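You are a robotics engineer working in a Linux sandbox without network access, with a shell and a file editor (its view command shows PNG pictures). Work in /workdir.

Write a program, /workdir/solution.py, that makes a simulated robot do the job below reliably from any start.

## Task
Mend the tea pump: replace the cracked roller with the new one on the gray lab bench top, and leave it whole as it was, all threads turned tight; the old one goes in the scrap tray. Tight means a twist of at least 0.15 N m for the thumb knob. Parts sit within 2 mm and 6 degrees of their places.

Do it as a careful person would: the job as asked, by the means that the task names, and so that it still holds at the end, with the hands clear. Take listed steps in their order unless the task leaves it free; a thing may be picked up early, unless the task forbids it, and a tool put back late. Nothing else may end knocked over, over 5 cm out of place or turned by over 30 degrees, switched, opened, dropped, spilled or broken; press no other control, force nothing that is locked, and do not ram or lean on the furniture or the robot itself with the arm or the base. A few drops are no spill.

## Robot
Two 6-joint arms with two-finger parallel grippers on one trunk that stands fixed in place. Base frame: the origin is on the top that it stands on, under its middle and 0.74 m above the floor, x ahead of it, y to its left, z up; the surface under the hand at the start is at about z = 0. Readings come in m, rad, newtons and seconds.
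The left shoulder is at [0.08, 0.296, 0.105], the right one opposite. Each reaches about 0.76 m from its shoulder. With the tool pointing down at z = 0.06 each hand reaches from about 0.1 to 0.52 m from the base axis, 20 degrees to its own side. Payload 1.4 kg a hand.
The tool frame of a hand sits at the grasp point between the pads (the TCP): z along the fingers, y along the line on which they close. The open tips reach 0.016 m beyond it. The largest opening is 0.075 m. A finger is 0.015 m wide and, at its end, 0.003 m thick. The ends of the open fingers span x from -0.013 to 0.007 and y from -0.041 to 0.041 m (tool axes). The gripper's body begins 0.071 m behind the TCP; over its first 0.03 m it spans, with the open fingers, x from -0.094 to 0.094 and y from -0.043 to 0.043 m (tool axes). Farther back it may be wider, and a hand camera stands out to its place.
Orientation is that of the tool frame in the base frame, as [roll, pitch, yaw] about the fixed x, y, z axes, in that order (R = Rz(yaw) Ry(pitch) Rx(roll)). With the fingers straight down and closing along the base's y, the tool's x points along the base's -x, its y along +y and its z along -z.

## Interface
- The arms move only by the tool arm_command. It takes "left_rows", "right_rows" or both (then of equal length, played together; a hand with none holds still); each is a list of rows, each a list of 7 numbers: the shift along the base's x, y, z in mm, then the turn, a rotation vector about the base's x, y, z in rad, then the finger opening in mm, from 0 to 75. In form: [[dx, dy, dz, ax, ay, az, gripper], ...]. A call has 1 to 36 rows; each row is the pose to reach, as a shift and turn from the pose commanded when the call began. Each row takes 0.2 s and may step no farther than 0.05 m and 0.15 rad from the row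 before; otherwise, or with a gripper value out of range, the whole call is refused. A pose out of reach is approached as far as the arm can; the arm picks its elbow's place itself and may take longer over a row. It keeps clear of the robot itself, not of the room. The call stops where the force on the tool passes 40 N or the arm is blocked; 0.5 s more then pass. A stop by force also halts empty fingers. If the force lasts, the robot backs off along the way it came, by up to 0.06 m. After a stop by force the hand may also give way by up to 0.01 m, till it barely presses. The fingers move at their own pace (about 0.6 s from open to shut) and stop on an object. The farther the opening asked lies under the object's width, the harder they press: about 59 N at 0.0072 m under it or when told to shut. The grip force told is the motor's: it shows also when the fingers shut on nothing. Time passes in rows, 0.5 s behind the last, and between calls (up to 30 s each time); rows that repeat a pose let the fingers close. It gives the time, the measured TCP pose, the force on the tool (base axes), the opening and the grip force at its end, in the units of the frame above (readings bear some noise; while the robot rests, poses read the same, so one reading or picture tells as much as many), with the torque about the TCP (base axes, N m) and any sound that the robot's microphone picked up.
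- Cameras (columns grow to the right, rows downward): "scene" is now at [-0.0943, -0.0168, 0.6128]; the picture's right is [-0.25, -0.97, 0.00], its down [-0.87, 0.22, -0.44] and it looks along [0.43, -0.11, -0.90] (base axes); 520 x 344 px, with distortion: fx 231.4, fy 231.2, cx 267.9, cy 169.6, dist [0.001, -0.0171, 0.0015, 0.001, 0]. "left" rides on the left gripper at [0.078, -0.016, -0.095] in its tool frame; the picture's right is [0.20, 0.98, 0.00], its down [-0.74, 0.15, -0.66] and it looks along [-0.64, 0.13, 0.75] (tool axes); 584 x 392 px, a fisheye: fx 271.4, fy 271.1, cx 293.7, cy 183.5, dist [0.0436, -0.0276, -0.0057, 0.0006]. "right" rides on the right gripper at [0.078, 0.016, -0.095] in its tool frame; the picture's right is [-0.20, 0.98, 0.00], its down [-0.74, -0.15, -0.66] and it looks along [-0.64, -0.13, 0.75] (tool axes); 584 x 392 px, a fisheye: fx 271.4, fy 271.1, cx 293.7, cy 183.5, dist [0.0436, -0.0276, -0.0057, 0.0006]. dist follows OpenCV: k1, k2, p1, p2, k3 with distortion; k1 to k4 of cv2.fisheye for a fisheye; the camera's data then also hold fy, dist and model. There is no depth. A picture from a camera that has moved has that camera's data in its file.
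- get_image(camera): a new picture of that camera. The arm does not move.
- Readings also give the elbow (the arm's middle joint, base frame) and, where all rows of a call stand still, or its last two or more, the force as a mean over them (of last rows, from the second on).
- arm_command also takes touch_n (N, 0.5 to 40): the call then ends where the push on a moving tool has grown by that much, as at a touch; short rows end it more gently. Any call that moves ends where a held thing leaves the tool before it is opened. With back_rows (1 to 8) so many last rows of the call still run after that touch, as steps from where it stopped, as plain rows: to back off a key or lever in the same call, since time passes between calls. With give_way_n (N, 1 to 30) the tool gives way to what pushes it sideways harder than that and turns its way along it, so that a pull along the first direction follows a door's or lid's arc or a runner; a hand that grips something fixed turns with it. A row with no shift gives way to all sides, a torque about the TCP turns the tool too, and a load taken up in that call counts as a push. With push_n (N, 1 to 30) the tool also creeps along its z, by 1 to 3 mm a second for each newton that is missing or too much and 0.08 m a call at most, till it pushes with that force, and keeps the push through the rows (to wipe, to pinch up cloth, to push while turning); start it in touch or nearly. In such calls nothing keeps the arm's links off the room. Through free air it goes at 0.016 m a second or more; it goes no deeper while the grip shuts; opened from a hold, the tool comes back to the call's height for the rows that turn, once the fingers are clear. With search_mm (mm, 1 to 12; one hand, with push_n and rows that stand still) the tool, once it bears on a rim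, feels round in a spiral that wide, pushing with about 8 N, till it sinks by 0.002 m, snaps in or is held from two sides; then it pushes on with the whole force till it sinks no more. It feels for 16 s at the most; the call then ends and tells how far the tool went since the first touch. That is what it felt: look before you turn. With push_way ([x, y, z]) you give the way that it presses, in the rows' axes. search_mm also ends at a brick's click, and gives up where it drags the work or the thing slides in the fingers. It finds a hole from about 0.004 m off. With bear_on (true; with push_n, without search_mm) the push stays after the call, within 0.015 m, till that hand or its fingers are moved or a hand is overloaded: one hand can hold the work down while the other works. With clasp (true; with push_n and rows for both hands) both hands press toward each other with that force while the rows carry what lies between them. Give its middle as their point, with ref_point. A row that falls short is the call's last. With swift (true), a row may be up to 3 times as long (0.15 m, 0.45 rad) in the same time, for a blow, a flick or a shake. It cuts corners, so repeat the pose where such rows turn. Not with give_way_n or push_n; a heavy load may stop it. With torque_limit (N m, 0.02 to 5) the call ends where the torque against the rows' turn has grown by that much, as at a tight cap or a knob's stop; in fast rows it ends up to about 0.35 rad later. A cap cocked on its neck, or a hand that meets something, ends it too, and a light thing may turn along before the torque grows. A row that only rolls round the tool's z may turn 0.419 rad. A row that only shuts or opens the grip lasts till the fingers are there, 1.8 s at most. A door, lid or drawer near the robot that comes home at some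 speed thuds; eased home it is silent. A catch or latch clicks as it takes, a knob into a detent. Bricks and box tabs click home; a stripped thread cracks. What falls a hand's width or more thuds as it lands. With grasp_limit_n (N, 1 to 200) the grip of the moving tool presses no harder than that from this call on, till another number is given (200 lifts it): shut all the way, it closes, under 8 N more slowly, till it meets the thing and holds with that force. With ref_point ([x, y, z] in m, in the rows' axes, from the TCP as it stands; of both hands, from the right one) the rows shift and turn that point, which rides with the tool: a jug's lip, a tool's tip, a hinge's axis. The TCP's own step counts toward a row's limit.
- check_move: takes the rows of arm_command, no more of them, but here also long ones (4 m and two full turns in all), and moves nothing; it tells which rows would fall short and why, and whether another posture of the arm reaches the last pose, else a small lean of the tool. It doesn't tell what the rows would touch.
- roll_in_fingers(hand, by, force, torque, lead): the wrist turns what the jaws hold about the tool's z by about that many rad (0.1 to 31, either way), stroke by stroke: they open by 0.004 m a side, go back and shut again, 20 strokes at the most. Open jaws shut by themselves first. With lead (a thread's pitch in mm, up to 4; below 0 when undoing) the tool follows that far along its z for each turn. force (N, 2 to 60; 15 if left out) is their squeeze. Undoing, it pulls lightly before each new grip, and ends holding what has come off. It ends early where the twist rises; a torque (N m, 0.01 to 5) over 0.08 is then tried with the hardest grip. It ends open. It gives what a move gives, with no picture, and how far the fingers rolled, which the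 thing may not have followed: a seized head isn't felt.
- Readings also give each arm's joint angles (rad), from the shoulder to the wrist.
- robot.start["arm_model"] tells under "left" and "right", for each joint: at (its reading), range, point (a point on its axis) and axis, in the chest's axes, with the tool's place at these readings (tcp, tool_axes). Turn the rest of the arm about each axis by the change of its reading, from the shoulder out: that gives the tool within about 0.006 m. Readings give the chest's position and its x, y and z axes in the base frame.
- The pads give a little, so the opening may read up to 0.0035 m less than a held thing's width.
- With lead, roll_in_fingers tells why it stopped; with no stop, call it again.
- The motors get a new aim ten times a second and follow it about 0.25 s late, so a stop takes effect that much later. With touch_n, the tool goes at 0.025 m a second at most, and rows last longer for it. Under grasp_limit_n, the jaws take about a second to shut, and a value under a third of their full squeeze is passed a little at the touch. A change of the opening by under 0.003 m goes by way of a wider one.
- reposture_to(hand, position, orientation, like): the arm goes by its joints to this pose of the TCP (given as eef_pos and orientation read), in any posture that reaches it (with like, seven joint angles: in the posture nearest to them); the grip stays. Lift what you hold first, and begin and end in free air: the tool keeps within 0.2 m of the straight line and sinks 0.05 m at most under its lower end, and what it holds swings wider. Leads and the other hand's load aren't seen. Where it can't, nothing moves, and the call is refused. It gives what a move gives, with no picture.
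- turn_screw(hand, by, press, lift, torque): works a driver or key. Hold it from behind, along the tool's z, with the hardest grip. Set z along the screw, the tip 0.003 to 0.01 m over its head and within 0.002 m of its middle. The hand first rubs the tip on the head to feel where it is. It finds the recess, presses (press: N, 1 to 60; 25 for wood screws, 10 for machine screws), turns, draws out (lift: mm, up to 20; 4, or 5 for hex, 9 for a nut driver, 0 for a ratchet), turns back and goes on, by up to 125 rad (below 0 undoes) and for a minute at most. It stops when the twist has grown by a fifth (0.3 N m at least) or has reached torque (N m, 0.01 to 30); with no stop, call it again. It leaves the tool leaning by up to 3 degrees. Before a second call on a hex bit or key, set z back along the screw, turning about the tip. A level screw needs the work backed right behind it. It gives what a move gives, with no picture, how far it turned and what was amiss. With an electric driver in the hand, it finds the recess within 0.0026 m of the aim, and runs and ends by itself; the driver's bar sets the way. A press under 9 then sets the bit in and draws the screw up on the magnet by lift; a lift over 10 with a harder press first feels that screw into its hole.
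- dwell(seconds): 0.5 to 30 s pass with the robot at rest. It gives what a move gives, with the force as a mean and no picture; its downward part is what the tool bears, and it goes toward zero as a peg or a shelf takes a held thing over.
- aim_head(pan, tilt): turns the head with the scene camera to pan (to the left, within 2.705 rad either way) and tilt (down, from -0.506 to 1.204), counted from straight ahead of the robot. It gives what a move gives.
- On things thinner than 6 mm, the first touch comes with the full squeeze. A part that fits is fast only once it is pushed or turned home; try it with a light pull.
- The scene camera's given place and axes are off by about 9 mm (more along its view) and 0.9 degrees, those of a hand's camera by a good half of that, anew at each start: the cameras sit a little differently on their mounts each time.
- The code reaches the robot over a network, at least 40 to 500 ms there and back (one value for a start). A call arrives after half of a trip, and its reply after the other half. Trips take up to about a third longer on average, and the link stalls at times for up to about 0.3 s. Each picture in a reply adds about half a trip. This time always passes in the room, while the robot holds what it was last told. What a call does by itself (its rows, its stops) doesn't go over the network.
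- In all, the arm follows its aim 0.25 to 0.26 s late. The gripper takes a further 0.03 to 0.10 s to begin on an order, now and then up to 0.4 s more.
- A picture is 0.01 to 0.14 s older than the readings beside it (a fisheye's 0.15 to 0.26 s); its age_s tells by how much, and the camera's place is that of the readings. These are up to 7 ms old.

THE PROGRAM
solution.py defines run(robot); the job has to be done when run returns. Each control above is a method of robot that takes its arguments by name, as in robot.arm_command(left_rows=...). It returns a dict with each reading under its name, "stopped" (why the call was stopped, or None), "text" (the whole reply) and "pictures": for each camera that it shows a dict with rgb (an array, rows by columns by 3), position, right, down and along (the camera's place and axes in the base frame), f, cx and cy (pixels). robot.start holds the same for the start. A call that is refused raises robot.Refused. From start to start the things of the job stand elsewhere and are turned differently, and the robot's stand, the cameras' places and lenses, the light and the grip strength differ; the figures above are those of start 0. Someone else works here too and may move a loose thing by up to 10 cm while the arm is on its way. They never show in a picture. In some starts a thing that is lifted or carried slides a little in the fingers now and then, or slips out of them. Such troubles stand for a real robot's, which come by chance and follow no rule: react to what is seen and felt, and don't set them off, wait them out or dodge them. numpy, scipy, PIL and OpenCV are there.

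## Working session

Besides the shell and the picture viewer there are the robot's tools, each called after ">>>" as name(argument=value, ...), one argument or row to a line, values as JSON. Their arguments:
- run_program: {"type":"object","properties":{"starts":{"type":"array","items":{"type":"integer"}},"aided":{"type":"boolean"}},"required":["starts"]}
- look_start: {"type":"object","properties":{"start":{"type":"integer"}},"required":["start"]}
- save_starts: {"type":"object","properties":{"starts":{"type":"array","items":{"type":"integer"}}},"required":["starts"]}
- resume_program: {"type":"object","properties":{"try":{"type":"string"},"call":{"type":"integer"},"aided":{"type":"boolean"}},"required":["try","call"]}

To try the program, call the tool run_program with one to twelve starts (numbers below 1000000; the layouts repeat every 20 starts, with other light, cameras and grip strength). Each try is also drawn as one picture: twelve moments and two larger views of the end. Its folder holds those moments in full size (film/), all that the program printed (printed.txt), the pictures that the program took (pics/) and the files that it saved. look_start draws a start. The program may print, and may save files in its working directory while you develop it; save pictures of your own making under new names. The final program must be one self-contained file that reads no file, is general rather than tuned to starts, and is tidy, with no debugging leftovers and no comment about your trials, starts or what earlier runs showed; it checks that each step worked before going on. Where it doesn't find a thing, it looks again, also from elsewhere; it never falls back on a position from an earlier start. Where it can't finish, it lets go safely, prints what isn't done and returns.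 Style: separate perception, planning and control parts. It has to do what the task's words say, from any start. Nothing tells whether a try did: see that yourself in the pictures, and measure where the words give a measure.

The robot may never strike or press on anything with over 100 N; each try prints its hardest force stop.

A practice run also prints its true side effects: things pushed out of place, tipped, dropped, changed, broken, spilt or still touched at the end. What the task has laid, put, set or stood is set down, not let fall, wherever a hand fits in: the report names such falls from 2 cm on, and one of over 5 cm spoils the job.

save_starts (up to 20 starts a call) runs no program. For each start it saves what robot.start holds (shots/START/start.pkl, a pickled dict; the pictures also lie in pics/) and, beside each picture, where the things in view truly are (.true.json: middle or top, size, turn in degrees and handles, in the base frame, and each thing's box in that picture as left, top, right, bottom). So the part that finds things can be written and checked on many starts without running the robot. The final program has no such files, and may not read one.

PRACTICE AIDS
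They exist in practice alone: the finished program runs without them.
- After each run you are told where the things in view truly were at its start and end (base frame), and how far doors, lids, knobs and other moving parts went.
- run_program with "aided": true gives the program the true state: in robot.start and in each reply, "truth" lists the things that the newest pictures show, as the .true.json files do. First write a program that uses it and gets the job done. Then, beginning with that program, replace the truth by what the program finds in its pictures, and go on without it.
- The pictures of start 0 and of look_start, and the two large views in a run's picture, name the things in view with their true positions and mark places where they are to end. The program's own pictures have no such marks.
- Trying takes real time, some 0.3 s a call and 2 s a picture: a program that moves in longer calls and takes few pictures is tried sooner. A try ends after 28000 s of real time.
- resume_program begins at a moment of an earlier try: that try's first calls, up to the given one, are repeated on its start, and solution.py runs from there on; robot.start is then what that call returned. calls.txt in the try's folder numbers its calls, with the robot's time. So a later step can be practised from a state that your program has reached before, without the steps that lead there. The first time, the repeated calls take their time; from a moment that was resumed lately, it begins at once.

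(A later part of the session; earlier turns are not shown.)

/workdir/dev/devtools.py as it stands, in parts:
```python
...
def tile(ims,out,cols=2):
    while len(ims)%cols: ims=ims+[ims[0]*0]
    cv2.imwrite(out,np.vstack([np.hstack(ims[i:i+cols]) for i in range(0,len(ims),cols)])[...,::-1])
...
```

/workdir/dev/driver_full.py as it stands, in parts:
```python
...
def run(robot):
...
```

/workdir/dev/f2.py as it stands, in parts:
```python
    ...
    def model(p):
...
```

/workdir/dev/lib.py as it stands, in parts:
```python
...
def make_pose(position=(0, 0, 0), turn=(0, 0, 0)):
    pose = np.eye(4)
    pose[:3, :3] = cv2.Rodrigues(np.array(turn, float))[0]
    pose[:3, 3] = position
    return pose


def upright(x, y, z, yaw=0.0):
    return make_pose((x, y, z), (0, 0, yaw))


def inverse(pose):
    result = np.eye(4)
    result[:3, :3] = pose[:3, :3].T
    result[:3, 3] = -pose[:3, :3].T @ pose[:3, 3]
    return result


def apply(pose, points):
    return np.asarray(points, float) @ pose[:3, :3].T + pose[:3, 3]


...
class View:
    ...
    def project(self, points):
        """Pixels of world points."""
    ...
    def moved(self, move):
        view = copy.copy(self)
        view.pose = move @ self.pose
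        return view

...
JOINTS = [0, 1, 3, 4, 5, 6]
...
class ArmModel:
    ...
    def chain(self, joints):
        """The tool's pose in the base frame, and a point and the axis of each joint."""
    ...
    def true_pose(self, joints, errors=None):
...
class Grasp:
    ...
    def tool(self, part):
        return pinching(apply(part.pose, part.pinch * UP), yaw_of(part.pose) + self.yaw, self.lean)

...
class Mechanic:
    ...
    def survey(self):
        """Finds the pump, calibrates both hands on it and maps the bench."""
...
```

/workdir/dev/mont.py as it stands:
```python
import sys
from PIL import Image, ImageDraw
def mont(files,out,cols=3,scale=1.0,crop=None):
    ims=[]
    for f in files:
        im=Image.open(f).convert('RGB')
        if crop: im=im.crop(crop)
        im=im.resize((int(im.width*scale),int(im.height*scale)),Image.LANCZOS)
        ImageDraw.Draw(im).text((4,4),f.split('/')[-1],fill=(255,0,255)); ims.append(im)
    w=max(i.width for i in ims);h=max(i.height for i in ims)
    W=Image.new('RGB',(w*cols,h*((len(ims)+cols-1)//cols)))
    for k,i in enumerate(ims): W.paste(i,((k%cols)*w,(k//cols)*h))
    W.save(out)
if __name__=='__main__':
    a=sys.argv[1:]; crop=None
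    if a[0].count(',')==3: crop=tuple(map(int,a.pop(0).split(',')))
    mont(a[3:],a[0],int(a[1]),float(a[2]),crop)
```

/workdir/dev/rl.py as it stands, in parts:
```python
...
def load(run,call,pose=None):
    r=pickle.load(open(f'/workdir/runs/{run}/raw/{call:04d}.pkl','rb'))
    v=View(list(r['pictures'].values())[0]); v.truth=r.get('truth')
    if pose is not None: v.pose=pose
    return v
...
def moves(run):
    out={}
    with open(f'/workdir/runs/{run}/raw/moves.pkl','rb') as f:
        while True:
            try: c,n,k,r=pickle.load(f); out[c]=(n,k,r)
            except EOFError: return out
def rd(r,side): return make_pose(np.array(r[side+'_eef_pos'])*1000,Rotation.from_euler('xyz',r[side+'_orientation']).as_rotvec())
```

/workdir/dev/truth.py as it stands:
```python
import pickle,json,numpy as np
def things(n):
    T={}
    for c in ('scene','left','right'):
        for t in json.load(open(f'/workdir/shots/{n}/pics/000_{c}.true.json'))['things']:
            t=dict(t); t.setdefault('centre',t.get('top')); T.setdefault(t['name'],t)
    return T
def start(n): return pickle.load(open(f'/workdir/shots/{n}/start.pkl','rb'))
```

```bash
cd /workdir/runs; for n in 4 7 11 15 14; do echo == $n; grep -v " look " 012_start$n/log.txt | tail -7 | cut -c1-200; done; echo == 10; grep -E "spin|tighten|plan th|thread|spiral" 012_start10/log.txt | tail -24 | cut -c1-150
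```

```text
== 4
[34] spin 100.6 22.4 [-0.42  0.61  1.09 -0.77  0.24  1.18] [-0.2  0.7 -4.2]
[35] spin 109.0 22.4 [-1.11  0.84  1.58 -0.6  -0.16  1.12] [-2.   0.2 -7.2]
[36] spin 117.8 22.6 [-1.12  0.52  1.91 -0.6  -0.16  1.06] [ 0.2  0.1 -5. ]
[37] spin 126.2 22.8 [-0.35  0.73  1.97 -0.55  0.12  1.35] [-1.   0.2 -6.4]
[38] spin 134.6 22.6 [ 0.58  0.31 -3.27 -0.14 -0.16  0.78] [-0.5 -0.2  0. ]
[39]    TEXT arm_command stopped in row 16 (left hand): the held thing left the tool; the commanded pose is now the measured one
[39] spin 139.0 0.2 [-16.36 -10.99   3.01   1.44  -5.31  31.15] [-1.9  2.1 -1.5]
== 7
[67] spin 238.9 22.4 [ 0.95  0.51  0.8  -0.81  0.47  0.56] [-2.1 -1.2 -6. ]
[68] spin 247.2 22.4 [ 0.84  0.72  1.64 -0.72  0.54  0.4 ] [-0.5 -2.9 -9.1]
[69] spin 256.2 22.5 [ 1.    0.54  1.32 -0.55  0.55  0.4 ] [-1.6 -0.5 -6. ]
[70] spin 264.8 22.5 [ 0.14  0.41 -4.06 -0.34  0.28  0.16] [-0.7 -0.3 -1.1]
[71] spin 273.2 22.5 [ 0.13  0.31 -4.19 -0.22  0.12  0.15] [ 0.3  0.6 -1.4]
[72]    TEXT arm_command stopped in row 30 (right hand): the held thing left the tool; the commanded pose is now the measured one
[72] spin 281.1 0.0 [-15.87 -11.93   1.76   6.26  -4.64  32.72] [-0.5  0.3 -2.1]
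== 11
[70] spin 265.0 22.9 [-0.73  1.51  1.12 -0.78  0.34  1.08] [-2.4 -0.4 -6.3]
[71] spin 273.7 22.9 [-0.65  0.69 -3.74 -0.39  0.19  0.34] [-0.3  0.2 -1.5]
[72] spin 282.1 22.6 [-0.9   1.01 -3.01 -0.09  0.22  0.51] [ 0.  -0.5 -1.2]
[73] spin 290.8 22.1 [-0.24  1.12 -3.82 -0.28  0.2   0.22] [ 0.5  0.3 -1.1]
[74] spin 299.6 22.1 [-0.83  1.05 -3.21 -0.27  0.09  0.22] [ 0.1 -0.1 -0.5]
[75]    TEXT arm_command stopped in row 30 (right hand): the held thing left the tool; the commanded pose is now the measured one
[75] spin 308.0 0.0 [-14.71  -9.88   2.99   1.04  -3.84  33.97] [-2.1 -1.3 -1.4]
== 15
[35] spin 106.8 22.4 [-0.16  0.39  0.32 -0.84  0.13  1.35] [-0.7 -0.1 -2.8]
[36] spin 115.1 22.6 [-0.58  0.46  0.82 -1.01  0.41  1.17] [-1.1  0.8 -2.5]
[37] spin 123.5 22.6 [-1.15  0.3   0.67 -0.84  0.14  1.52] [ 0.1  0.4 -2.2]
[38] spin 131.8 22.9 [ 0.01 -0.03 -3.15 -0.6  -0.01  0.83] [-0.2 -0.9 -0.4]
[39] spin 140.4 22.9 [-0.16  1.05 -3.97 -0.6   0.06  0.83] [-2.9  1.1 -1.9]
[40]    TEXT arm_command stopped in row 31 (left hand): the held thing left the tool; the commanded pose is now the measured one
[40] spin 148.6 0.0 [-15.94  -9.5    1.09   0.91  -4.59  26.32] [-1.5  2.4 -1.5]
== 14
[29] settled [ 0.61  0.49 -1.47]
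[33] settled [-0.28  0.42  1.16]
[34] spin 65.8 22.9 [-0.05 -1.42 -4.9  -0.21  0.63  0.28] [-1.5 -2.8 -1.5]
[35] took thumb knob 22.9 [-1.25  0.    0.35]
[37]    hold 36 44 [ 1.33 -2.66 -2.2  -0.34 -0.25  0.1 ] [  2.21  53.03 119.91  -1.81   0.32   0.01] TRUE [  0.  56. 123.] 148.0 0
[37] release [-128.    0.    0.    0.    0.  -60.] 2.14
[38]    TEXT arm_command stopped in row 10 (right hand): the held thing left the tool; the commanded pose is now the measured one
== 10
[226] thread [ 0.68 -0.81 -2.95  0.04 -0.   -0.05] [  0.68  -0.81 113.55] [ 1.4 -1.3  0.7]
[247] thread [ 0.38  0.2  -3.63  0.25 -0.01 -0.01] [ -0.38  -0.2  121.37] [ 0.6 -0.4  1. ]
[254] thread [ 0.31 -0.04 -4.36 -0.23 -0.25  0.12] [ -0.31   0.04 112.14] [-0.8 -0.4  0. ]
[259] plan thumb knob ('left', 60, 16) 1.93
[280] thread [ 0.4  -0.21 -4.54 -0.05  0.2   0.12] [  0.24  55.62 120.46] [1.5 0.3 2.1]
[281] spin 632.3 22.7 [-1.1   0.15  1.56  0.61  0.14 -0.33] [-1.4  0.3 -6.3]
[282] spin 641.3 22.7 [-0.5   0.57  1.34  0.54  0.21 -0.1 ] [-3.   0.6 -5. ]
[283] spin 650.9 22.7 [-1.05  0.68  1.96  0.81  0.22 -0.39] [-1.4 -0.3 -2.1]
[284] spin 660.2 22.7 [-1.31  0.55  1.15  0.7   0.33 -0.12] [-4.8  1.  -2.5]
[285] spin 669.7 22.7 [-0.54  0.44  0.96  0.47  0.42 -0.12] [-2.4  1.  -3.5]
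[286] spin 679.3 22.7 [-0.6   0.78  1.75  0.71  0.43 -0.51] [-1.7 -0.5 -1.8]
[287] spin 688.3 22.7 [-1.51  0.58  1.04  0.63  0.09 -0.21] [-0.8  0.6 -3.2]
[288] spin 697.5 22.7 [-0.78  0.39  1.69  0.52  0.03 -0.21] [-1.2 -0.2 -2.8]
[289] spin 706.7 22.7 [-0.7   0.52  1.16  0.68  0.04 -0.48] [-1.7 -0.4 -0.7]
[292] tighten 26.1 [-1.53  0.16  1.15 -0.03 -0.26 -0.  ]
[295] tighten 57.31 [-0.05 -0.7  -0.04  0.06 -0.03  0.  ]
[299] plan thumb knob ('right', 135, 16) 2.22
[321] thread [ 0.07 -0.17 -0.59  0.37 -0.22 -0.06] [  0.02 -56.19 124.41] [1.2 1.8 2.6]
[323] spiral [-0.56 -0.3  -4.48  0.04  0.12 -0.08] [ -0.62 -56.14 120.52] [0.4 1.9 1.1]
[324] spin 782.3 23.0 [-0.94  0.66 -3.89  0.41  0.69 -0.1 ] [-1.6 -1.  -2.5]
[325] spin 791.5 23.0 [-1.96  0.16 -3.15  0.52  0.76 -0.1 ] [-1.7 -2.9 -4.2]
[326] spin 800.7 23.0 [-0.88  0.43 -2.94  0.35  0.77 -0.32] [-1.6 -2.2 -3. ]
[327] spin 810.1 23.0 [-1.24  0.7  -2.28  0.54  0.59 -0.44] [-0.9 -1.2 -0.1]
[328] spin 819.3 23.0 [-1.35  0.41 -3.44  0.12  0.36 -0.11] [-1.3 -3.  -2.8]
```

```bash
cd /workdir/dev; cat > t1.py <<'E'
from rl import *
from truth import *
for n in range(4,16):
    s=start(n); M=moves(f'012_start{n}')
    for side in ('left','right'):
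        cmd=rd(s,side); D=[]
        for c in sorted(M):
            nm,k,r=M[c]
            if side+'_rows' not in k: continue
            if 'out of reach' in r['text']: break
            row=k[side+'_rows'][-1]; R=make_pose(turn=row[3:6]); p=cmd[:3,3]+row[:3]; cmd=R@cmd; cmd[:3,3]=p
            if r['stopped']: cmd=rd(r,side); continue
            if row[6]>10: D.append(np.r_[rd(r,side)[:3,3]-cmd[:3,3],r[side+'_contact_force'][2]])
        D=np.array(D)
        if len(D)>6: print(n,side,len(D),D.mean(0).round(1),D.std(0).round(1),np.abs(D-D.mean(0)).max(0).round(1))
E
python3 t1.py; cd ../runs;  grep "plan thumb" 012_start{4,7,11,15,14}/log.txt; grep -h spin 012_start{5,6}/log.txt | cut -c1-120 | head -22
```

```text
4 left 8 [ 0.6 -0.6  0.   0.4] [0.7 0.5 0.7 0.5] [1.4 1.1 1.3 1.1]
5 left 63 [ 0.  -0.1  0.3  0.1] [0.8 0.8 1.5 0.8] [1.9 2.1 4.2 1.7]
5 right 39 [ 0.8  0.3 -0.5  0.1] [1.1 1.5 1.8 0.7] [3.5 5.1 3.5 2.6]
6 left 71 [ 0.  -0.3  0.3  0.4] [0.7 1.2 1.5 1.1] [2.7 5.7 3.  4.8]
6 right 30 [-0.1  0.2  0.  -0.1] [0.9 0.7 1.7 0.8] [2.6 1.8 3.6 1.4]
7 right 16 [-0.3 -0.1  0.8  0.4] [0.7 1.2 1.5 0.8] [1.5 2.3 3.  1.5]
8 left 19 [ 0.3  0.1 -0.  -0.1] [0.8 0.6 1.4 0.9] [2.3 1.4 3.6 1.9]
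8 right 34 [-0.3 -0.2 -0.8  0.3] [0.6 0.6 1.6 0.8] [1.4 1.3 3.3 1.5]
9 left 14 [ 0.6  0.3  0.7 -0. ] [0.9 1.3 1.7 1. ] [1.6 2.8 3.5 2.2]
9 right 31 [-0.3  0.3 -0.3  0.2] [1.  0.9 1.6 0.7] [2.4 2.  3.9 1.6]
10 left 68 [ 0.4 -0.6  0.4  0.5] [1.3 1.  1.6 1. ] [4.8 3.2 4.1 3.4]
10 right 25 [-0.1  0.1 -0.2 -0.1] [0.5 0.8 1.9 0.8] [1.  1.7 5.  2.1]
11 right 18 [-0.  -0.1 -0.5  0.2] [0.9 1.  1.4 0.9] [2.5 2.3 2.7 1.8]
12 right 45 [-0.1 -0.1 -0.3  0.2] [0.9 0.7 1.7 0.8] [2.4 1.6 5.1 1.8]
13 left 38 [ 0.3 -0.1 -0.1  0.2] [1.1 0.9 1.6 0.9] [2.6 1.7 3.8 1.7]
14 right 13 [ 0.4 -0.8 -0.7 -0. ] [0.6 0.8 1.7 1. ] [1.3 1.5 3.  2.1]
15 left 8 [ 0.6 -0.3  0.1  0.2] [0.7 0.5 0.7 0.5] [1.4 1.  1.4 0.6]
012_start4/log.txt:[23] plan thumb knob ('left', 315, 0) 1.19
012_start7/log.txt:[23] plan thumb knob ('right', 45, 8) 1.4
012_start7/log.txt:[54] plan thumb knob ('right', 30, 8) 1.09
012_start11/log.txt:[23] plan thumb knob ('right', 60, 8) 1.38
012_start11/log.txt:[55] plan thumb knob ('right', 45, 0) 0.26
012_start15/log.txt:[23] plan thumb knob ('left', 315, 0) 0.6
012_start14/log.txt:[23] plan thumb knob ('right', 60, 16) 2.25
[30] spin 56.8 22.8 [ 1.3   1.93 -0.91 -0.88  0.8   0.94] [-1.7  0.8 -6.5]
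[31] spin 65.1 22.4 [ 2.    1.83 -0.59 -0.88  0.92  1.33] [-0.7  2.6 -5.1]
[32] spin 73.5 22.4 [ 2.    1.82 -0.35 -0.77  0.92  1.05] [-0.4  0.6 -4.8]
[33] spin 81.8 22.4 [ 1.4   1.92 -0.31 -0.94  0.8   0.99] [-1.3  1.2 -5.9]
[34] spin 90.1 22.8 [ 1.63  2.3  -0.66 -0.76  0.75  0.94] [-1.   1.  -5.7]
[35] spin 98.4 22.8 [ 1.81  1.5  -0.65 -0.72  0.93  1.05] [-0.3  0.4 -4.7]
[36] spin 106.7 22.8 [ 1.42  1.9  -0.29 -0.88  0.74  0.94] [ 0.9  0.4 -4.6]
[37] spin 115.0 22.6 [ 1.83  1.98 -0.18 -0.71  0.87  1.05] [-1.1  1.1 -4.2]
[38] spin 123.5 22.4 [ 1.59  1.76 -0.48 -1.02  1.01  0.76] [-2.6  2.6 -4.8]
[39] spin 132.0 22.4 [-0.    0.67 -6.34 -0.28 -0.02  0.46] [ 0.5 -1.9  0.6]
[61] spin 175.2 22.8 [ 3.05 -0.22 -1.25 -0.52  0.82  0.79] [-2.3 -1.6 -7.7]
[62] spin 183.3 23.0 [ 3.23 -0.38 -1.9  -0.7   1.02  0.56] [-2.  -3.1 -5.8]
[63] spin 191.4 22.8 [ 2.83 -0.59 -2.01 -0.82  1.    0.56] [-1.8 -2.2 -3.9]
[64] spin 199.7 22.4 [ 3.08 -0.73 -1.89 -0.75  0.89  0.56] [-0.8 -2.9 -4.8]
[65] spin 208.0 22.6 [ 2.22 -0.38 -1.51 -0.69  0.91  0.56] [1.  1.3 0.9]
[66] spin 216.1 23.0 [ 3.38 -0.39 -0.88 -0.69  1.03  0.95] [-1.1 -2.7 -0.3]
[67] spin 224.3 23.0 [ 3.43 -0.4  -1.15 -0.45  1.17  0.72] [-2.1 -3.7 -3.2]
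[68] spin 232.7 22.8 [ 2.65 -0.49 -1.4  -0.65  1.04  0.84] [-0.6 -1.3 -2.7]
[69] spin 241.1 22.4 [ 2.67 -0.32 -1.09 -0.53  1.23  0.94] [-0.5 -2.  -5.5]
[70] spin 249.4 22.8 [-0.39 -0.36 -8.05 -0.1  -0.11  0.42] [-0.3 -1.7 -0.3]
[291] spin 615.6 23.1 [ 0.38 -1.79 -0.64  1.4  -0.24 -0.51] [ 0.1 -0.9 -2. ]
[292] spin 625.1 23.3 [ 0.34 -1.69 -0.07  1.6   0.18 -0.49] [-0.5  1.4 -4.2]
```

```bash
cd /workdir/runs; for n in 8 9 12 13; do echo == $n; cat 012_start$n/log.txt | tail -5 | cut -c1-220; done; grep -h TEXT 012*/log.txt | grep -v -E "pop|snap|torque grew" | cut -c1-200; grep -h "wider" 012*/log.txt | wc -l;  python3 ../dev/mont.py ../v/a.png 2 0.6 012_start8/ov/0179.jpg $(ls 012_start9/film/* | tail -3 | head -1) $(ls 012_start12/film/* | tail -3 | head -1) $(ls 012_start13/film/* | tail -3 | head -1); ls 012_start9/film
```

```text
== 8
[173]    hold 23 33 [ 0.33 -0.52  0.4   0.16  0.12  0.02] [-18.57   0.25  95.99   0.06  -0.21  44.83] TRUE [-19.   0. 108.] 161.0 0
[174] spiral [-0.02 -0.32 -2.68 -0.31  0.36 -0.16] [-18.79  -0.23  94.82] [-1.9  2.2 -0.8]
[175] press 5.0 [-0.76 -0.41  0.35 -0.05  0.37 -0.26] [ 1.7 -2.2  2.5]
[179] look left 166 241 innov [ 0.33 -0.39  0.14  0.02 -0.19  0.02] at [-19.93   0.33 135.68]
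[179] confirm new roller 41 41 1.0 [-19.07  -0.06  66.26  -0.02  -0.23  45.  ] TRUE [-19.   0.  77.] 160.0 0
== 9
[131] took rotor disc 52.8 [ 0.35 -0.   -0.9 ]
[133] look right 185 207 innov [ 0.38  0.16  0.23 -0.05 -0.09 -0.11] at [ -0.11  -1.52 135.29]
[133]    hold 91 105 [-0.16  0.26 -0.33  0.89  0.56 -0.1 ] [ -0.43  -0.97 119.06   0.84   0.52  -0.17] TRUE [ -1.  -1. 123.] -90.0 1
[133] release [-112.  144.    0.    0.    0.  150.] 4.88
[134]    TEXT arm_command right hand out of reach, approached as far as the arm can: row 29 (row 29: the arm would meet the robot's body; short by 0.039 m and 0.122 rad)
== 12
[157] look right 122 131 innov [-0.02 -0.03 -0.12 -0.03 -0.08  0.03] at [ -18.84 -159.72   70.98]
[157] confirm cracked roller 64 71 0.83 [ -16.86 -158.33    3.99   -0.01   -0.02  -14.99] TRUE [ -17. -158.   16.] -100.0 0
[157] cpu 3.73
[157] ===== fit0 446.1
[157] plan new roller None inf
== 13
[145] look left 251 268 innov [-1.09  0.23  1.39  0.09 -0.23  0.01] at [  -0.65 -167.39   87.3 ]
[145]    hold 37 42 [-0.11 -0.01 -0.1   0.03 -0.17 -0.  ] [  -0.38 -167.68   58.32   -0.55   -0.7    15.31] TRUE [   0. -167.   70.] -75.0 0
[145] confirm scrap tray 85 107 0.0 [   5.41 -171.2     1.19    0.      0.    117.45] TRUE [   4. -172.   13.] -62.0 0
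[145] release [   5.41 -171.2     4.     -0.     -0.   -150.  ] 0.37
[146]    TEXT arm_command left hand out of reach, approached as far as the arm can: row 7 (row 7: joint 4 at its end (1 is at the shoulder); short by 0.006 m and 0.122 rad)
[75]    TEXT arm_command stopped in row 30 (right hand): the held thing left the tool; the commanded pose is now the measured one
[47]    TEXT arm_command the right forearm leant on something, up to 4 N
[146]    TEXT arm_command left hand out of reach, approached as far as the arm can: row 7 (row 7: joint 4 at its end (1 is at the shoulder); short by 0.006 m and 0.122 rad)
[38]    TEXT arm_command stopped in row 10 (right hand): the held thing left the tool; the commanded pose is now the measured one
[40]    TEXT arm_command stopped in row 31 (left hand): the held thing left the tool; the commanded pose is now the measured one
[39]    TEXT arm_command stopped in row 16 (left hand): the held thing left the tool; the commanded pose is now the measured one
[72]    TEXT arm_command stopped in row 30 (right hand): the held thing left the tool; the commanded pose is now the measured one
[134]    TEXT arm_command right hand out of reach, approached as far as the arm can: row 29 (row 29: the arm would meet the robot's body; short by 0.039 m and 0.122 rad)
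14
00_0s.png
01_7s.png
02_29s.png
03_44s.png
04_75s.png
05_101s.png
06_136s.png
07_163s.png
08_209s.png
09_260s.png
10_332s.png
11_394s.png
```

```bash
cd /workdir/runs; grep -H -B3 -A3 "leant" 012*/log.txt | cut -c1-200; grep -H -A1 "wider" 012*/log.txt | cut -c1-190 | head -44;  python3 ../dev/mont.py ../v/a.png 3 0.8 012_start12/film/{00*,04*,05*,06*,10*,11*}
```

```text
012_start12/log.txt-[44] release [ 144. -128.    0.   -0.   -0.  -90.] 3.21
012_start12/log.txt-[46] look right 69 78 innov [-3.64  2.4   0.28 -0.4  -0.02 -0.04] at [ 147.52 -123.7    76.23]
012_start12/log.txt-[46]    hold 37 37 [ 0.22 -0.12 -0.22 -0.15 -0.03 -0.02] [ 148.28 -123.35   57.52    0.96   -0.03  -89.28] TRUE [ 148. -123.   64.] -112.0 1
012_start12/log.txt:[47]    TEXT arm_command the right forearm leant on something, up to 4 N
012_start12/log.txt-[48] look right 67 72 innov [-0.77  0.46  0.66 -0.12  0.15 -0.13] at [ 142.45 -129.51   24.02]
012_start12/log.txt-[48]    hold 37 37 [ 0.18 -0.17 -0.16 -0.03  0.02 -0.01] [ 142.8  -129.44    5.37   -0.51    0.03  -89.97] TRUE [ 143. -129.   12.] -112.0 0
012_start12/log.txt-[49] down 3.0 [ 144.44 -127.75    0.1 ] [0.5 0.3 4.3]
012_start10/log.txt:[149]    wider 0.68 0.74 [ 0.04  0.02  0.02  0.24  0.78 -0.08]
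012_start10/log.txt-[149]    hold 13 19 [ 0.21 -0.04  0.07  0.03  0.09 -0.01] [ -30.27 -179.54   12.29   -0.02    0.21  -45.15] TRUE [ -32. -179.   24.] -135.0 1
--
012_start10/log.txt:[164]    wider 0.72 0.69 [-0.23  0.09  0.58 -0.35 -0.11  0.68]
012_start10/log.txt-[164]    hold 29 40 [ 0.09 -0.05  0.14 -0.08  0.04  0.09] [-106.97  -90.41   29.61    0.5     0.01    0.16] TRUE [-107.  -90.   41.] 156.0 0
--
012_start10/log.txt:[166]    wider 0.72 0.73 [-0.58  0.44  0.75  0.28  0.4  -0.07]
012_start10/log.txt-[166]    hold 18 25 [-0.07  0.18  0.19  0.16  0.17 -0.03] [-19.81  -0.58 129.87   0.2   -0.1   15.06] TRUE [-20.  -1. 141.] 171.0 0
--
012_start10/log.txt:[241]    wider 0.66 0.71 [-0.62  0.34 -1.48  0.77  0.2  -0.41]
012_start10/log.txt-[241]    hold 69 105 [-0.04 -0.28 -0.18 -0.04  0.    0.09] [-177.87   52.73   32.      0.2     0.64  -89.41] TRUE [-178.   53.   35.] -180.0 0
--
012_start12/log.txt:[152]    wider 0.68 0.68 [ 0.29 -0.24 -0.08  0.22  0.23  0.  ]
012_start12/log.txt-[152]    hold 13 19 [ 0.33 -0.29 -0.1   0.03  0.03  0.  ] [ -16.39 -157.73   12.39   -0.12    0.    -15.04] TRUE [ -16. -157.   24.] -100.0 0
--
012_start13/log.txt:[92]    wider 0.7 0.75 [ 0.24 -1.02 -1.38 -1.19 -0.01 -0.11]
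012_start13/log.txt-[92]    hold 74 105 [ 0.03 -0.89 -0.19 -0.17 -0.02  0.1 ] [ 31.61 208.63  53.7    0.11  -0.01  89.88] TRUE [ 30. 208.  58.] 0.0 1
--
012_start5/log.txt:[93]    wider 0.7 0.69 [ 0.08  1.42  0.08  0.51  0.01 -0.37]
012_start5/log.txt-[93]    hold 73 105 [ 0.06  1.25  0.33  0.34  0.04 -0.44] [-174.34   17.67   51.84    0.53    0.43   -0.51] TRUE [-173.   18.   55.] -90.0 0
--
012_start5/log.txt:[175]    wider 0.73 0.72 [-0.64  0.31  1.16 -0.16 -0.23  0.01]
012_start5/log.txt-[175]    hold 19 26 [-0.07  0.02  0.2  -0.01  0.05  0.  ] [-19.53   0.97 132.96  -0.37  -0.1   30.05] TRUE [-19.   1. 145.] 46.0 0
--
012_start6/log.txt:[160]    wider 0.63 0.68 [ 0.21  0.12 -0.63  0.07 -0.35  0.04]
012_start6/log.txt-[160]    hold 12 19 [-0.33 -0.01 -0.19 -0.01 -0.02  0.01] [  20.43 -191.03   12.46    0.07    0.42   14.85] TRUE [  20. -190.   24.] -78.0 1
--
012_start8/log.txt:[165]    wider 0.58 0.61 [ 0.11 -0.18  1.04  0.12  0.09  0.05]
012_start8/log.txt-[165]    hold 18 31 [ 0.42 -0.5   0.47  0.18  0.06 -0.04] [-17.26  -2.31 135.95  -1.08  -0.97  44.85] TRUE [-18.  -3. 147.] 161.0 2
--
012_start8/log.txt:[167]    wider 0.7 0.79 [-0.23  0.06  1.62 -0.32 -0.05  0.38]
012_start8/log.txt-[167]    hold 23 33 [ 0.32 -0.54  0.37  0.12  0.1   0.03] [-20.88   0.44  97.44   0.48  -0.28  45.05] TRUE [-21.   0. 109.] 161.0 1
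--
012_start8/log.txt:[173]    wider 0.7 0.81 [-0.15  0.01  1.48 -0.13  0.06  0.34]
012_start8/log.txt-[173]    hold 23 33 [ 0.33 -0.52  0.4   0.16  0.12  0.02] [-18.57   0.25  95.99   0.06  -0.21  44.83] TRUE [-19.   0. 108.] 161.0 0
--
012_start9/log.txt:[78]    wider 0.65 1.0 [-0.24 -0.66 -2.72 -1.31  0.77 -0.15]
012_start9/log.txt-[78]    hold 40 40 [ 0.  0.  0.  0.  0. -0.] [-127.49   66.82   47.29   -1.68    0.15   29.95] TRUE [-127.   66.   55.] 129.0 1
--
012_start9/log.txt:[96]    wider 0.74 0.7 [ 0.08 -0.36  0.38 -0.1   0.03 -0.48]
012_start9/log.txt-[96]    hold 76 103 [ 0.07 -0.26  0.2  -0.01  0.04 -0.42] [-175.9    16.5    52.06    0.42    0.57   -0.05] TRUE [-175.   16.   56.] -90.0 1
```

View /workdir/v/a.png

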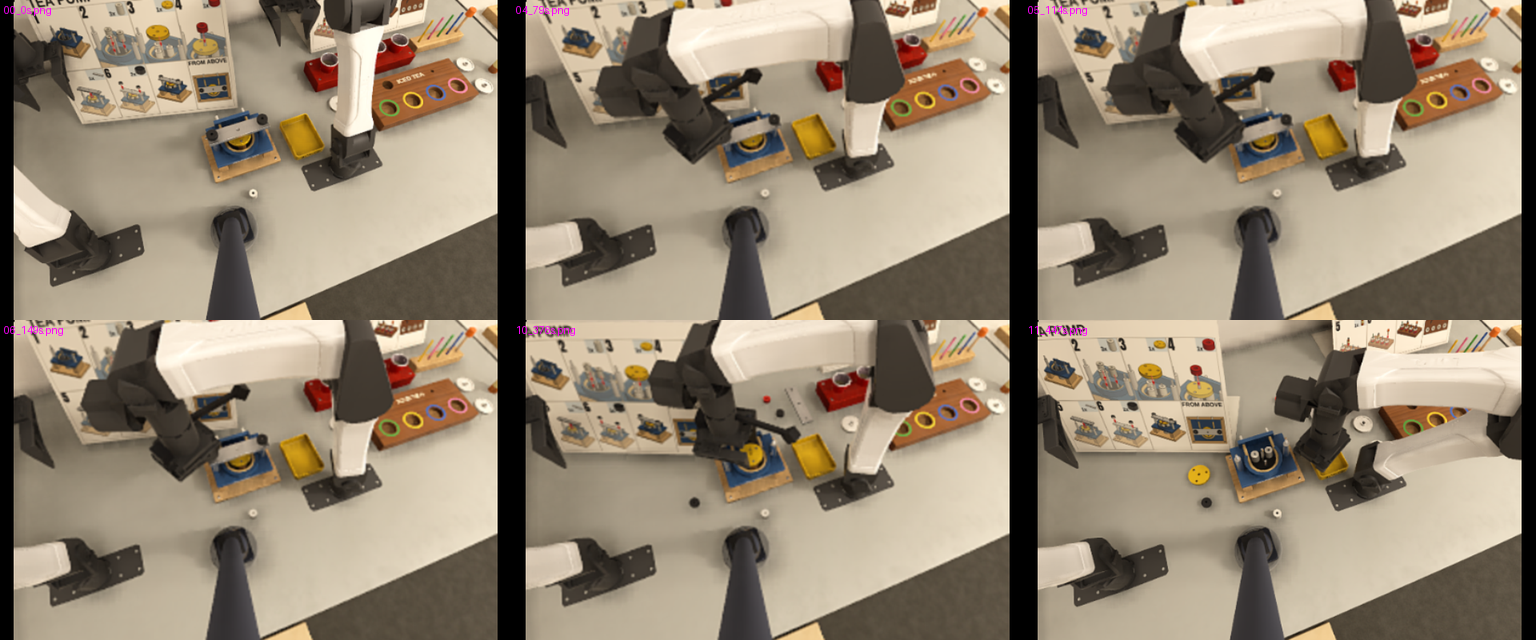

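```bash
cd /workdir/dev; cat > moved.py <<'E'
"""Lists when things moved on the bench according to the truth in an aided run."""
import pickle,glob,sys,numpy as np
for d in sys.argv[1:]:
    last={}
    for f in sorted(glob.glob(f'{d}/raw/0*.pkl')):
        r=pickle.load(open(f,'rb')); c=int(f[-8:-4])
        for t in r.get('truth') or []:
            if 'centre' not in t: continue
            p=np.array(t['centre'])*1000; n=t['name']
            if n=='leaflet' and p[1]<-400 or n in('sample cup','cup lid','thumb knob','reusable straw') or (n!='leaflet' and p[2]>17): continue
            if n in last and np.linalg.norm(p-last[n][1])>6 and abs(p[2]-last[n][1][2])<1.1 and np.linalg.norm(p-last[n][1])<200: print(d.split('/')[-1],n,last[n][0],last[n][1].round(),last[n][2],'->',c,p.round(),t['yaw'])
            last[n]=(c,p,t['yaw'])
E
python3 moved.py ../runs/012* ../runs/010*; python3 - <<'E'
from rl import *
M=moves('012_start12')
for c in (45,47,49):
    n,k,r=M[c]; print(c,r['time_s'],r['right_eef_pos'],r['right_orientation'],r['right_joint angles'],r['right_elbow'])
r=pickle.load(open('../runs/012_start12/raw/0046.pkl','rb'))
print([t for t in r['truth'] if t['name']=='leaflet'])
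E
python3 mont.py ../v/a.png 2 0.6 ../runs/012_start12/ov/004[68].jpg
```

```text
012_start12 leaflet 44 [457.  74. 133.] -103.0 -> 46 [465.  78. 133.] -101.0
012_start12 leaflet 46 [465.  78. 133.] -101.0 -> 48 [472.  84. 133.] -99.0
012_start12 leaflet 116 [473.  85. 133.] -99.0 -> 118 [427. 152. 133.] -112.0
010_start3 rotor disc 257 [140. 103.   4.] 60.0 -> 259 [144.  19.   4.] 60.0
45 166.7 [0.3337, -0.1925, 0.0765] [-3.129, 0.072, -2.592] [0.398, 0.195, 0.0, 1.792, 1.079, 1.571, -0.152] [0.1259, -0.272, 0.3639]
47 169.8 [0.328, -0.1982, 0.024] [-3.126, 0.049, -2.606] [0.391, 0.246, 0.0, 1.951, 0.894, 1.58, -0.145] [0.1382, -0.2681, 0.361]
49 172.9 [0.3299, -0.1966, 0.0187] [-3.126, 0.058, -2.608] [0.393, 0.253, 0.0, 1.963, 0.866, 1.58, -0.141] [0.14, -0.2668, 0.3609]
[{'name': 'leaflet', 'centre': [0.465, 0.078, 0.133], 'size': [0.42, 0.193, 0.265], 'yaw': -101.0, 'tilt': 0, 'foot_top_z': [0.0, 0.265]}]
```

View /workdir/v/a.png

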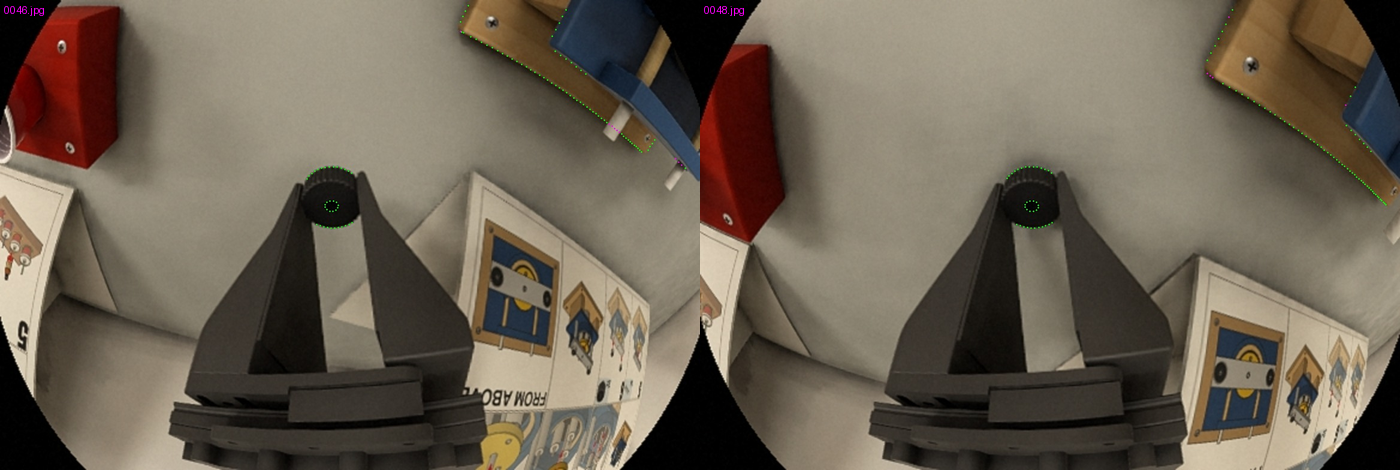

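```bash
cd /workdir/runs; python3 -c "
from PIL import Image; print(Image.open('012_start12/film/04_79s.png').size)"; python3 ../dev/mont.py 60,0,460,280 ../v/a.png 3 1.4 012_start12/film/{04*,10*,11*} 012_start12/film/{02*,08*,09*}; ls 012_start12/film; grep -n scene -r 012_start12/calls.txt | head; ls 012_start12/pics | grep scene
```

```text
(640, 400)
00_0s.png
01_13s.png
02_42s.png
03_49s.png
04_79s.png
05_114s.png
06_149s.png
07_186s.png
08_250s.png
09_301s.png
10_376s.png
11_447s.png
000_scene.json
000_scene.png
001_scene.json
001_scene.png
002_scene.json
002_scene.png
015_scene.json
015_scene.png
026_scene.json
026_scene.png
029_scene.json
029_scene.png
```

View /workdir/v/a.png

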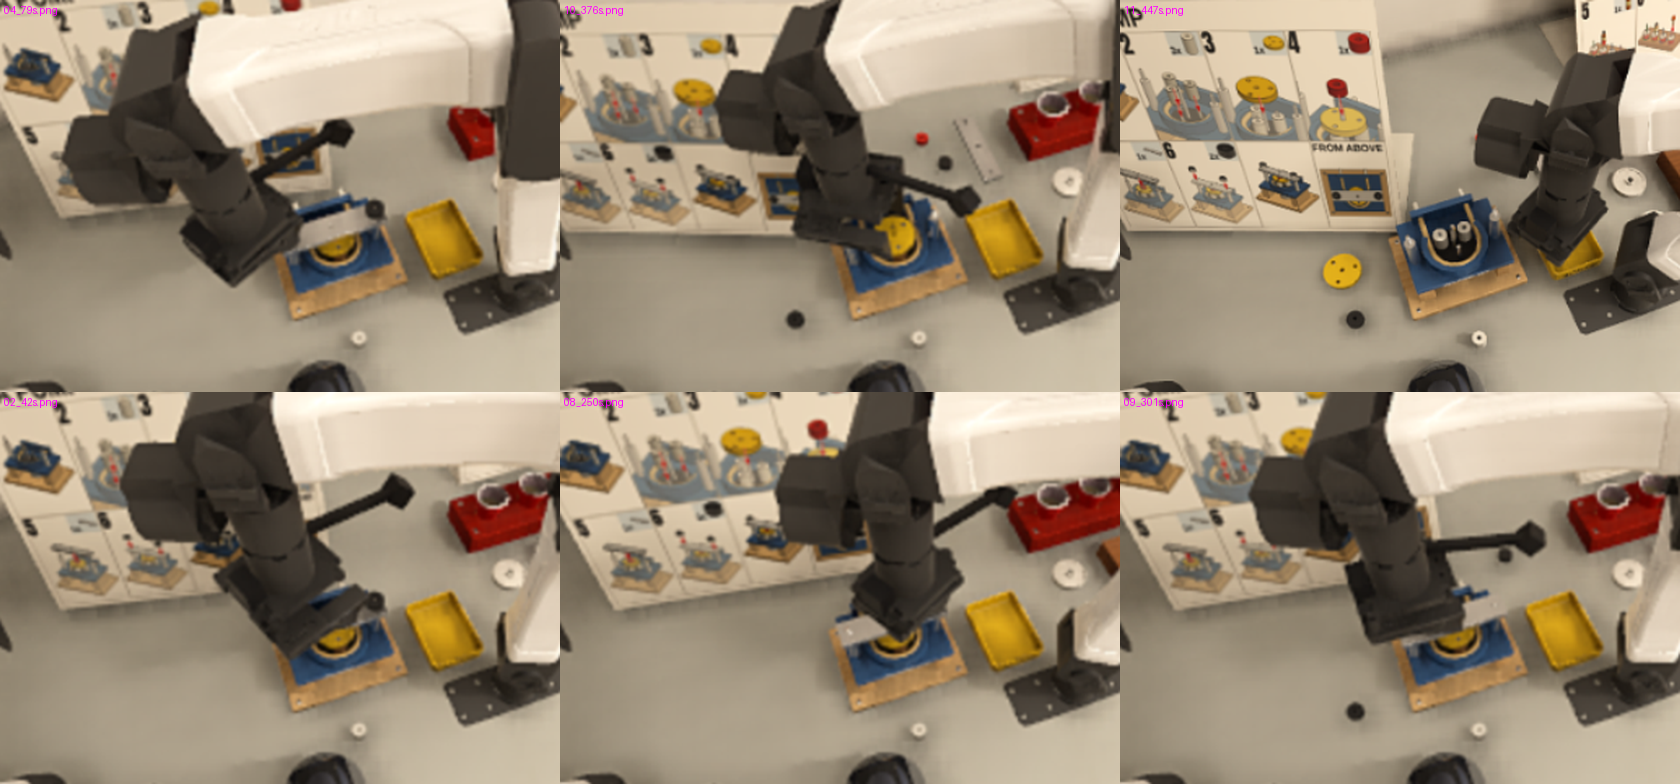

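```bash
cd /workdir/dev; cat > t1.py <<'E'
from rl import *
import itertools,glob
ims=[]
for run,call,side in (('012_start12',21,1),('012_start12',12,0),('012_start5',21,1),('012_start5',12,0),('012_start13',21,1),('012_start8',12,0)):
    m,P=pickle.load(open(glob.glob(f'../runs/{run}/st/*survey.pkl')[0],'rb'))
    v=load(run,call).moved(m.scene_base); M=moves(run); r=M[max(c for c in M if c<call)][2]; h=m.hands[side]
    j=np.array(r[h.side+'_joint angles'])[JOINTS]; tool=h.model.true_pose(j)
    wrist=tool@upright(0,0,0,-j[5]*np.sign((h.model.chain(j)[2][5]*h.model.chain(j)[0][:3,2]).sum()))
    if not ims: print(apply(inverse(h.model.chain(j*[1,1,1,1,1,0])[0]),h.model.chain(j)[1]).round())
    c=v.project(apply(tool,(0,0,-140))).round().astype(int); H=70; z=4
    pad=cv2.copyMakeBorder(v.rgb,200,200,200,200,cv2.BORDER_CONSTANT)
    im=cv2.resize((255*(pad[c[1]-H+200:c[1]+H+200,c[0]-H+200:c[0]+H+200]/255)**0.6).astype(np.uint8),None,fx=z,fy=z,interpolation=cv2.INTER_CUBIC)
    def box(T,lo,hi,col):
        C=np.array(list(itertools.product(*zip(lo,hi)))); U=((v.project(apply(T,C))+0.5-(c-H))*z).astype(int)
        for a in range(8):
            for b in (1,2,4):
                if not a&b: cv2.line(im,tuple(map(int,U[a])),tuple(map(int,U[a|b])),col,1)
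    box(tool,(-43,-43,-100),(43,43,-70),(0,255,0))
    s=1 if side else -1
    box(tool,(66,16*s-14,-118),(98,16*s+14,-85),(255,0,255))
    box(wrist,(-105,-32,-220),(-35,32,-150),(0,255,255))
    ims.append(im)
tile(ims,'../v/a.png',3)
E
python3 t1.py
```

```text
[[ 260.   -3.   87.]
 [ 238.   -2.   48.]
 [ 207.    1. -215.]
 [ -44.    1. -240.]
 [ -84.    0. -166.]
 [ -44.   -0. -131.]]
```

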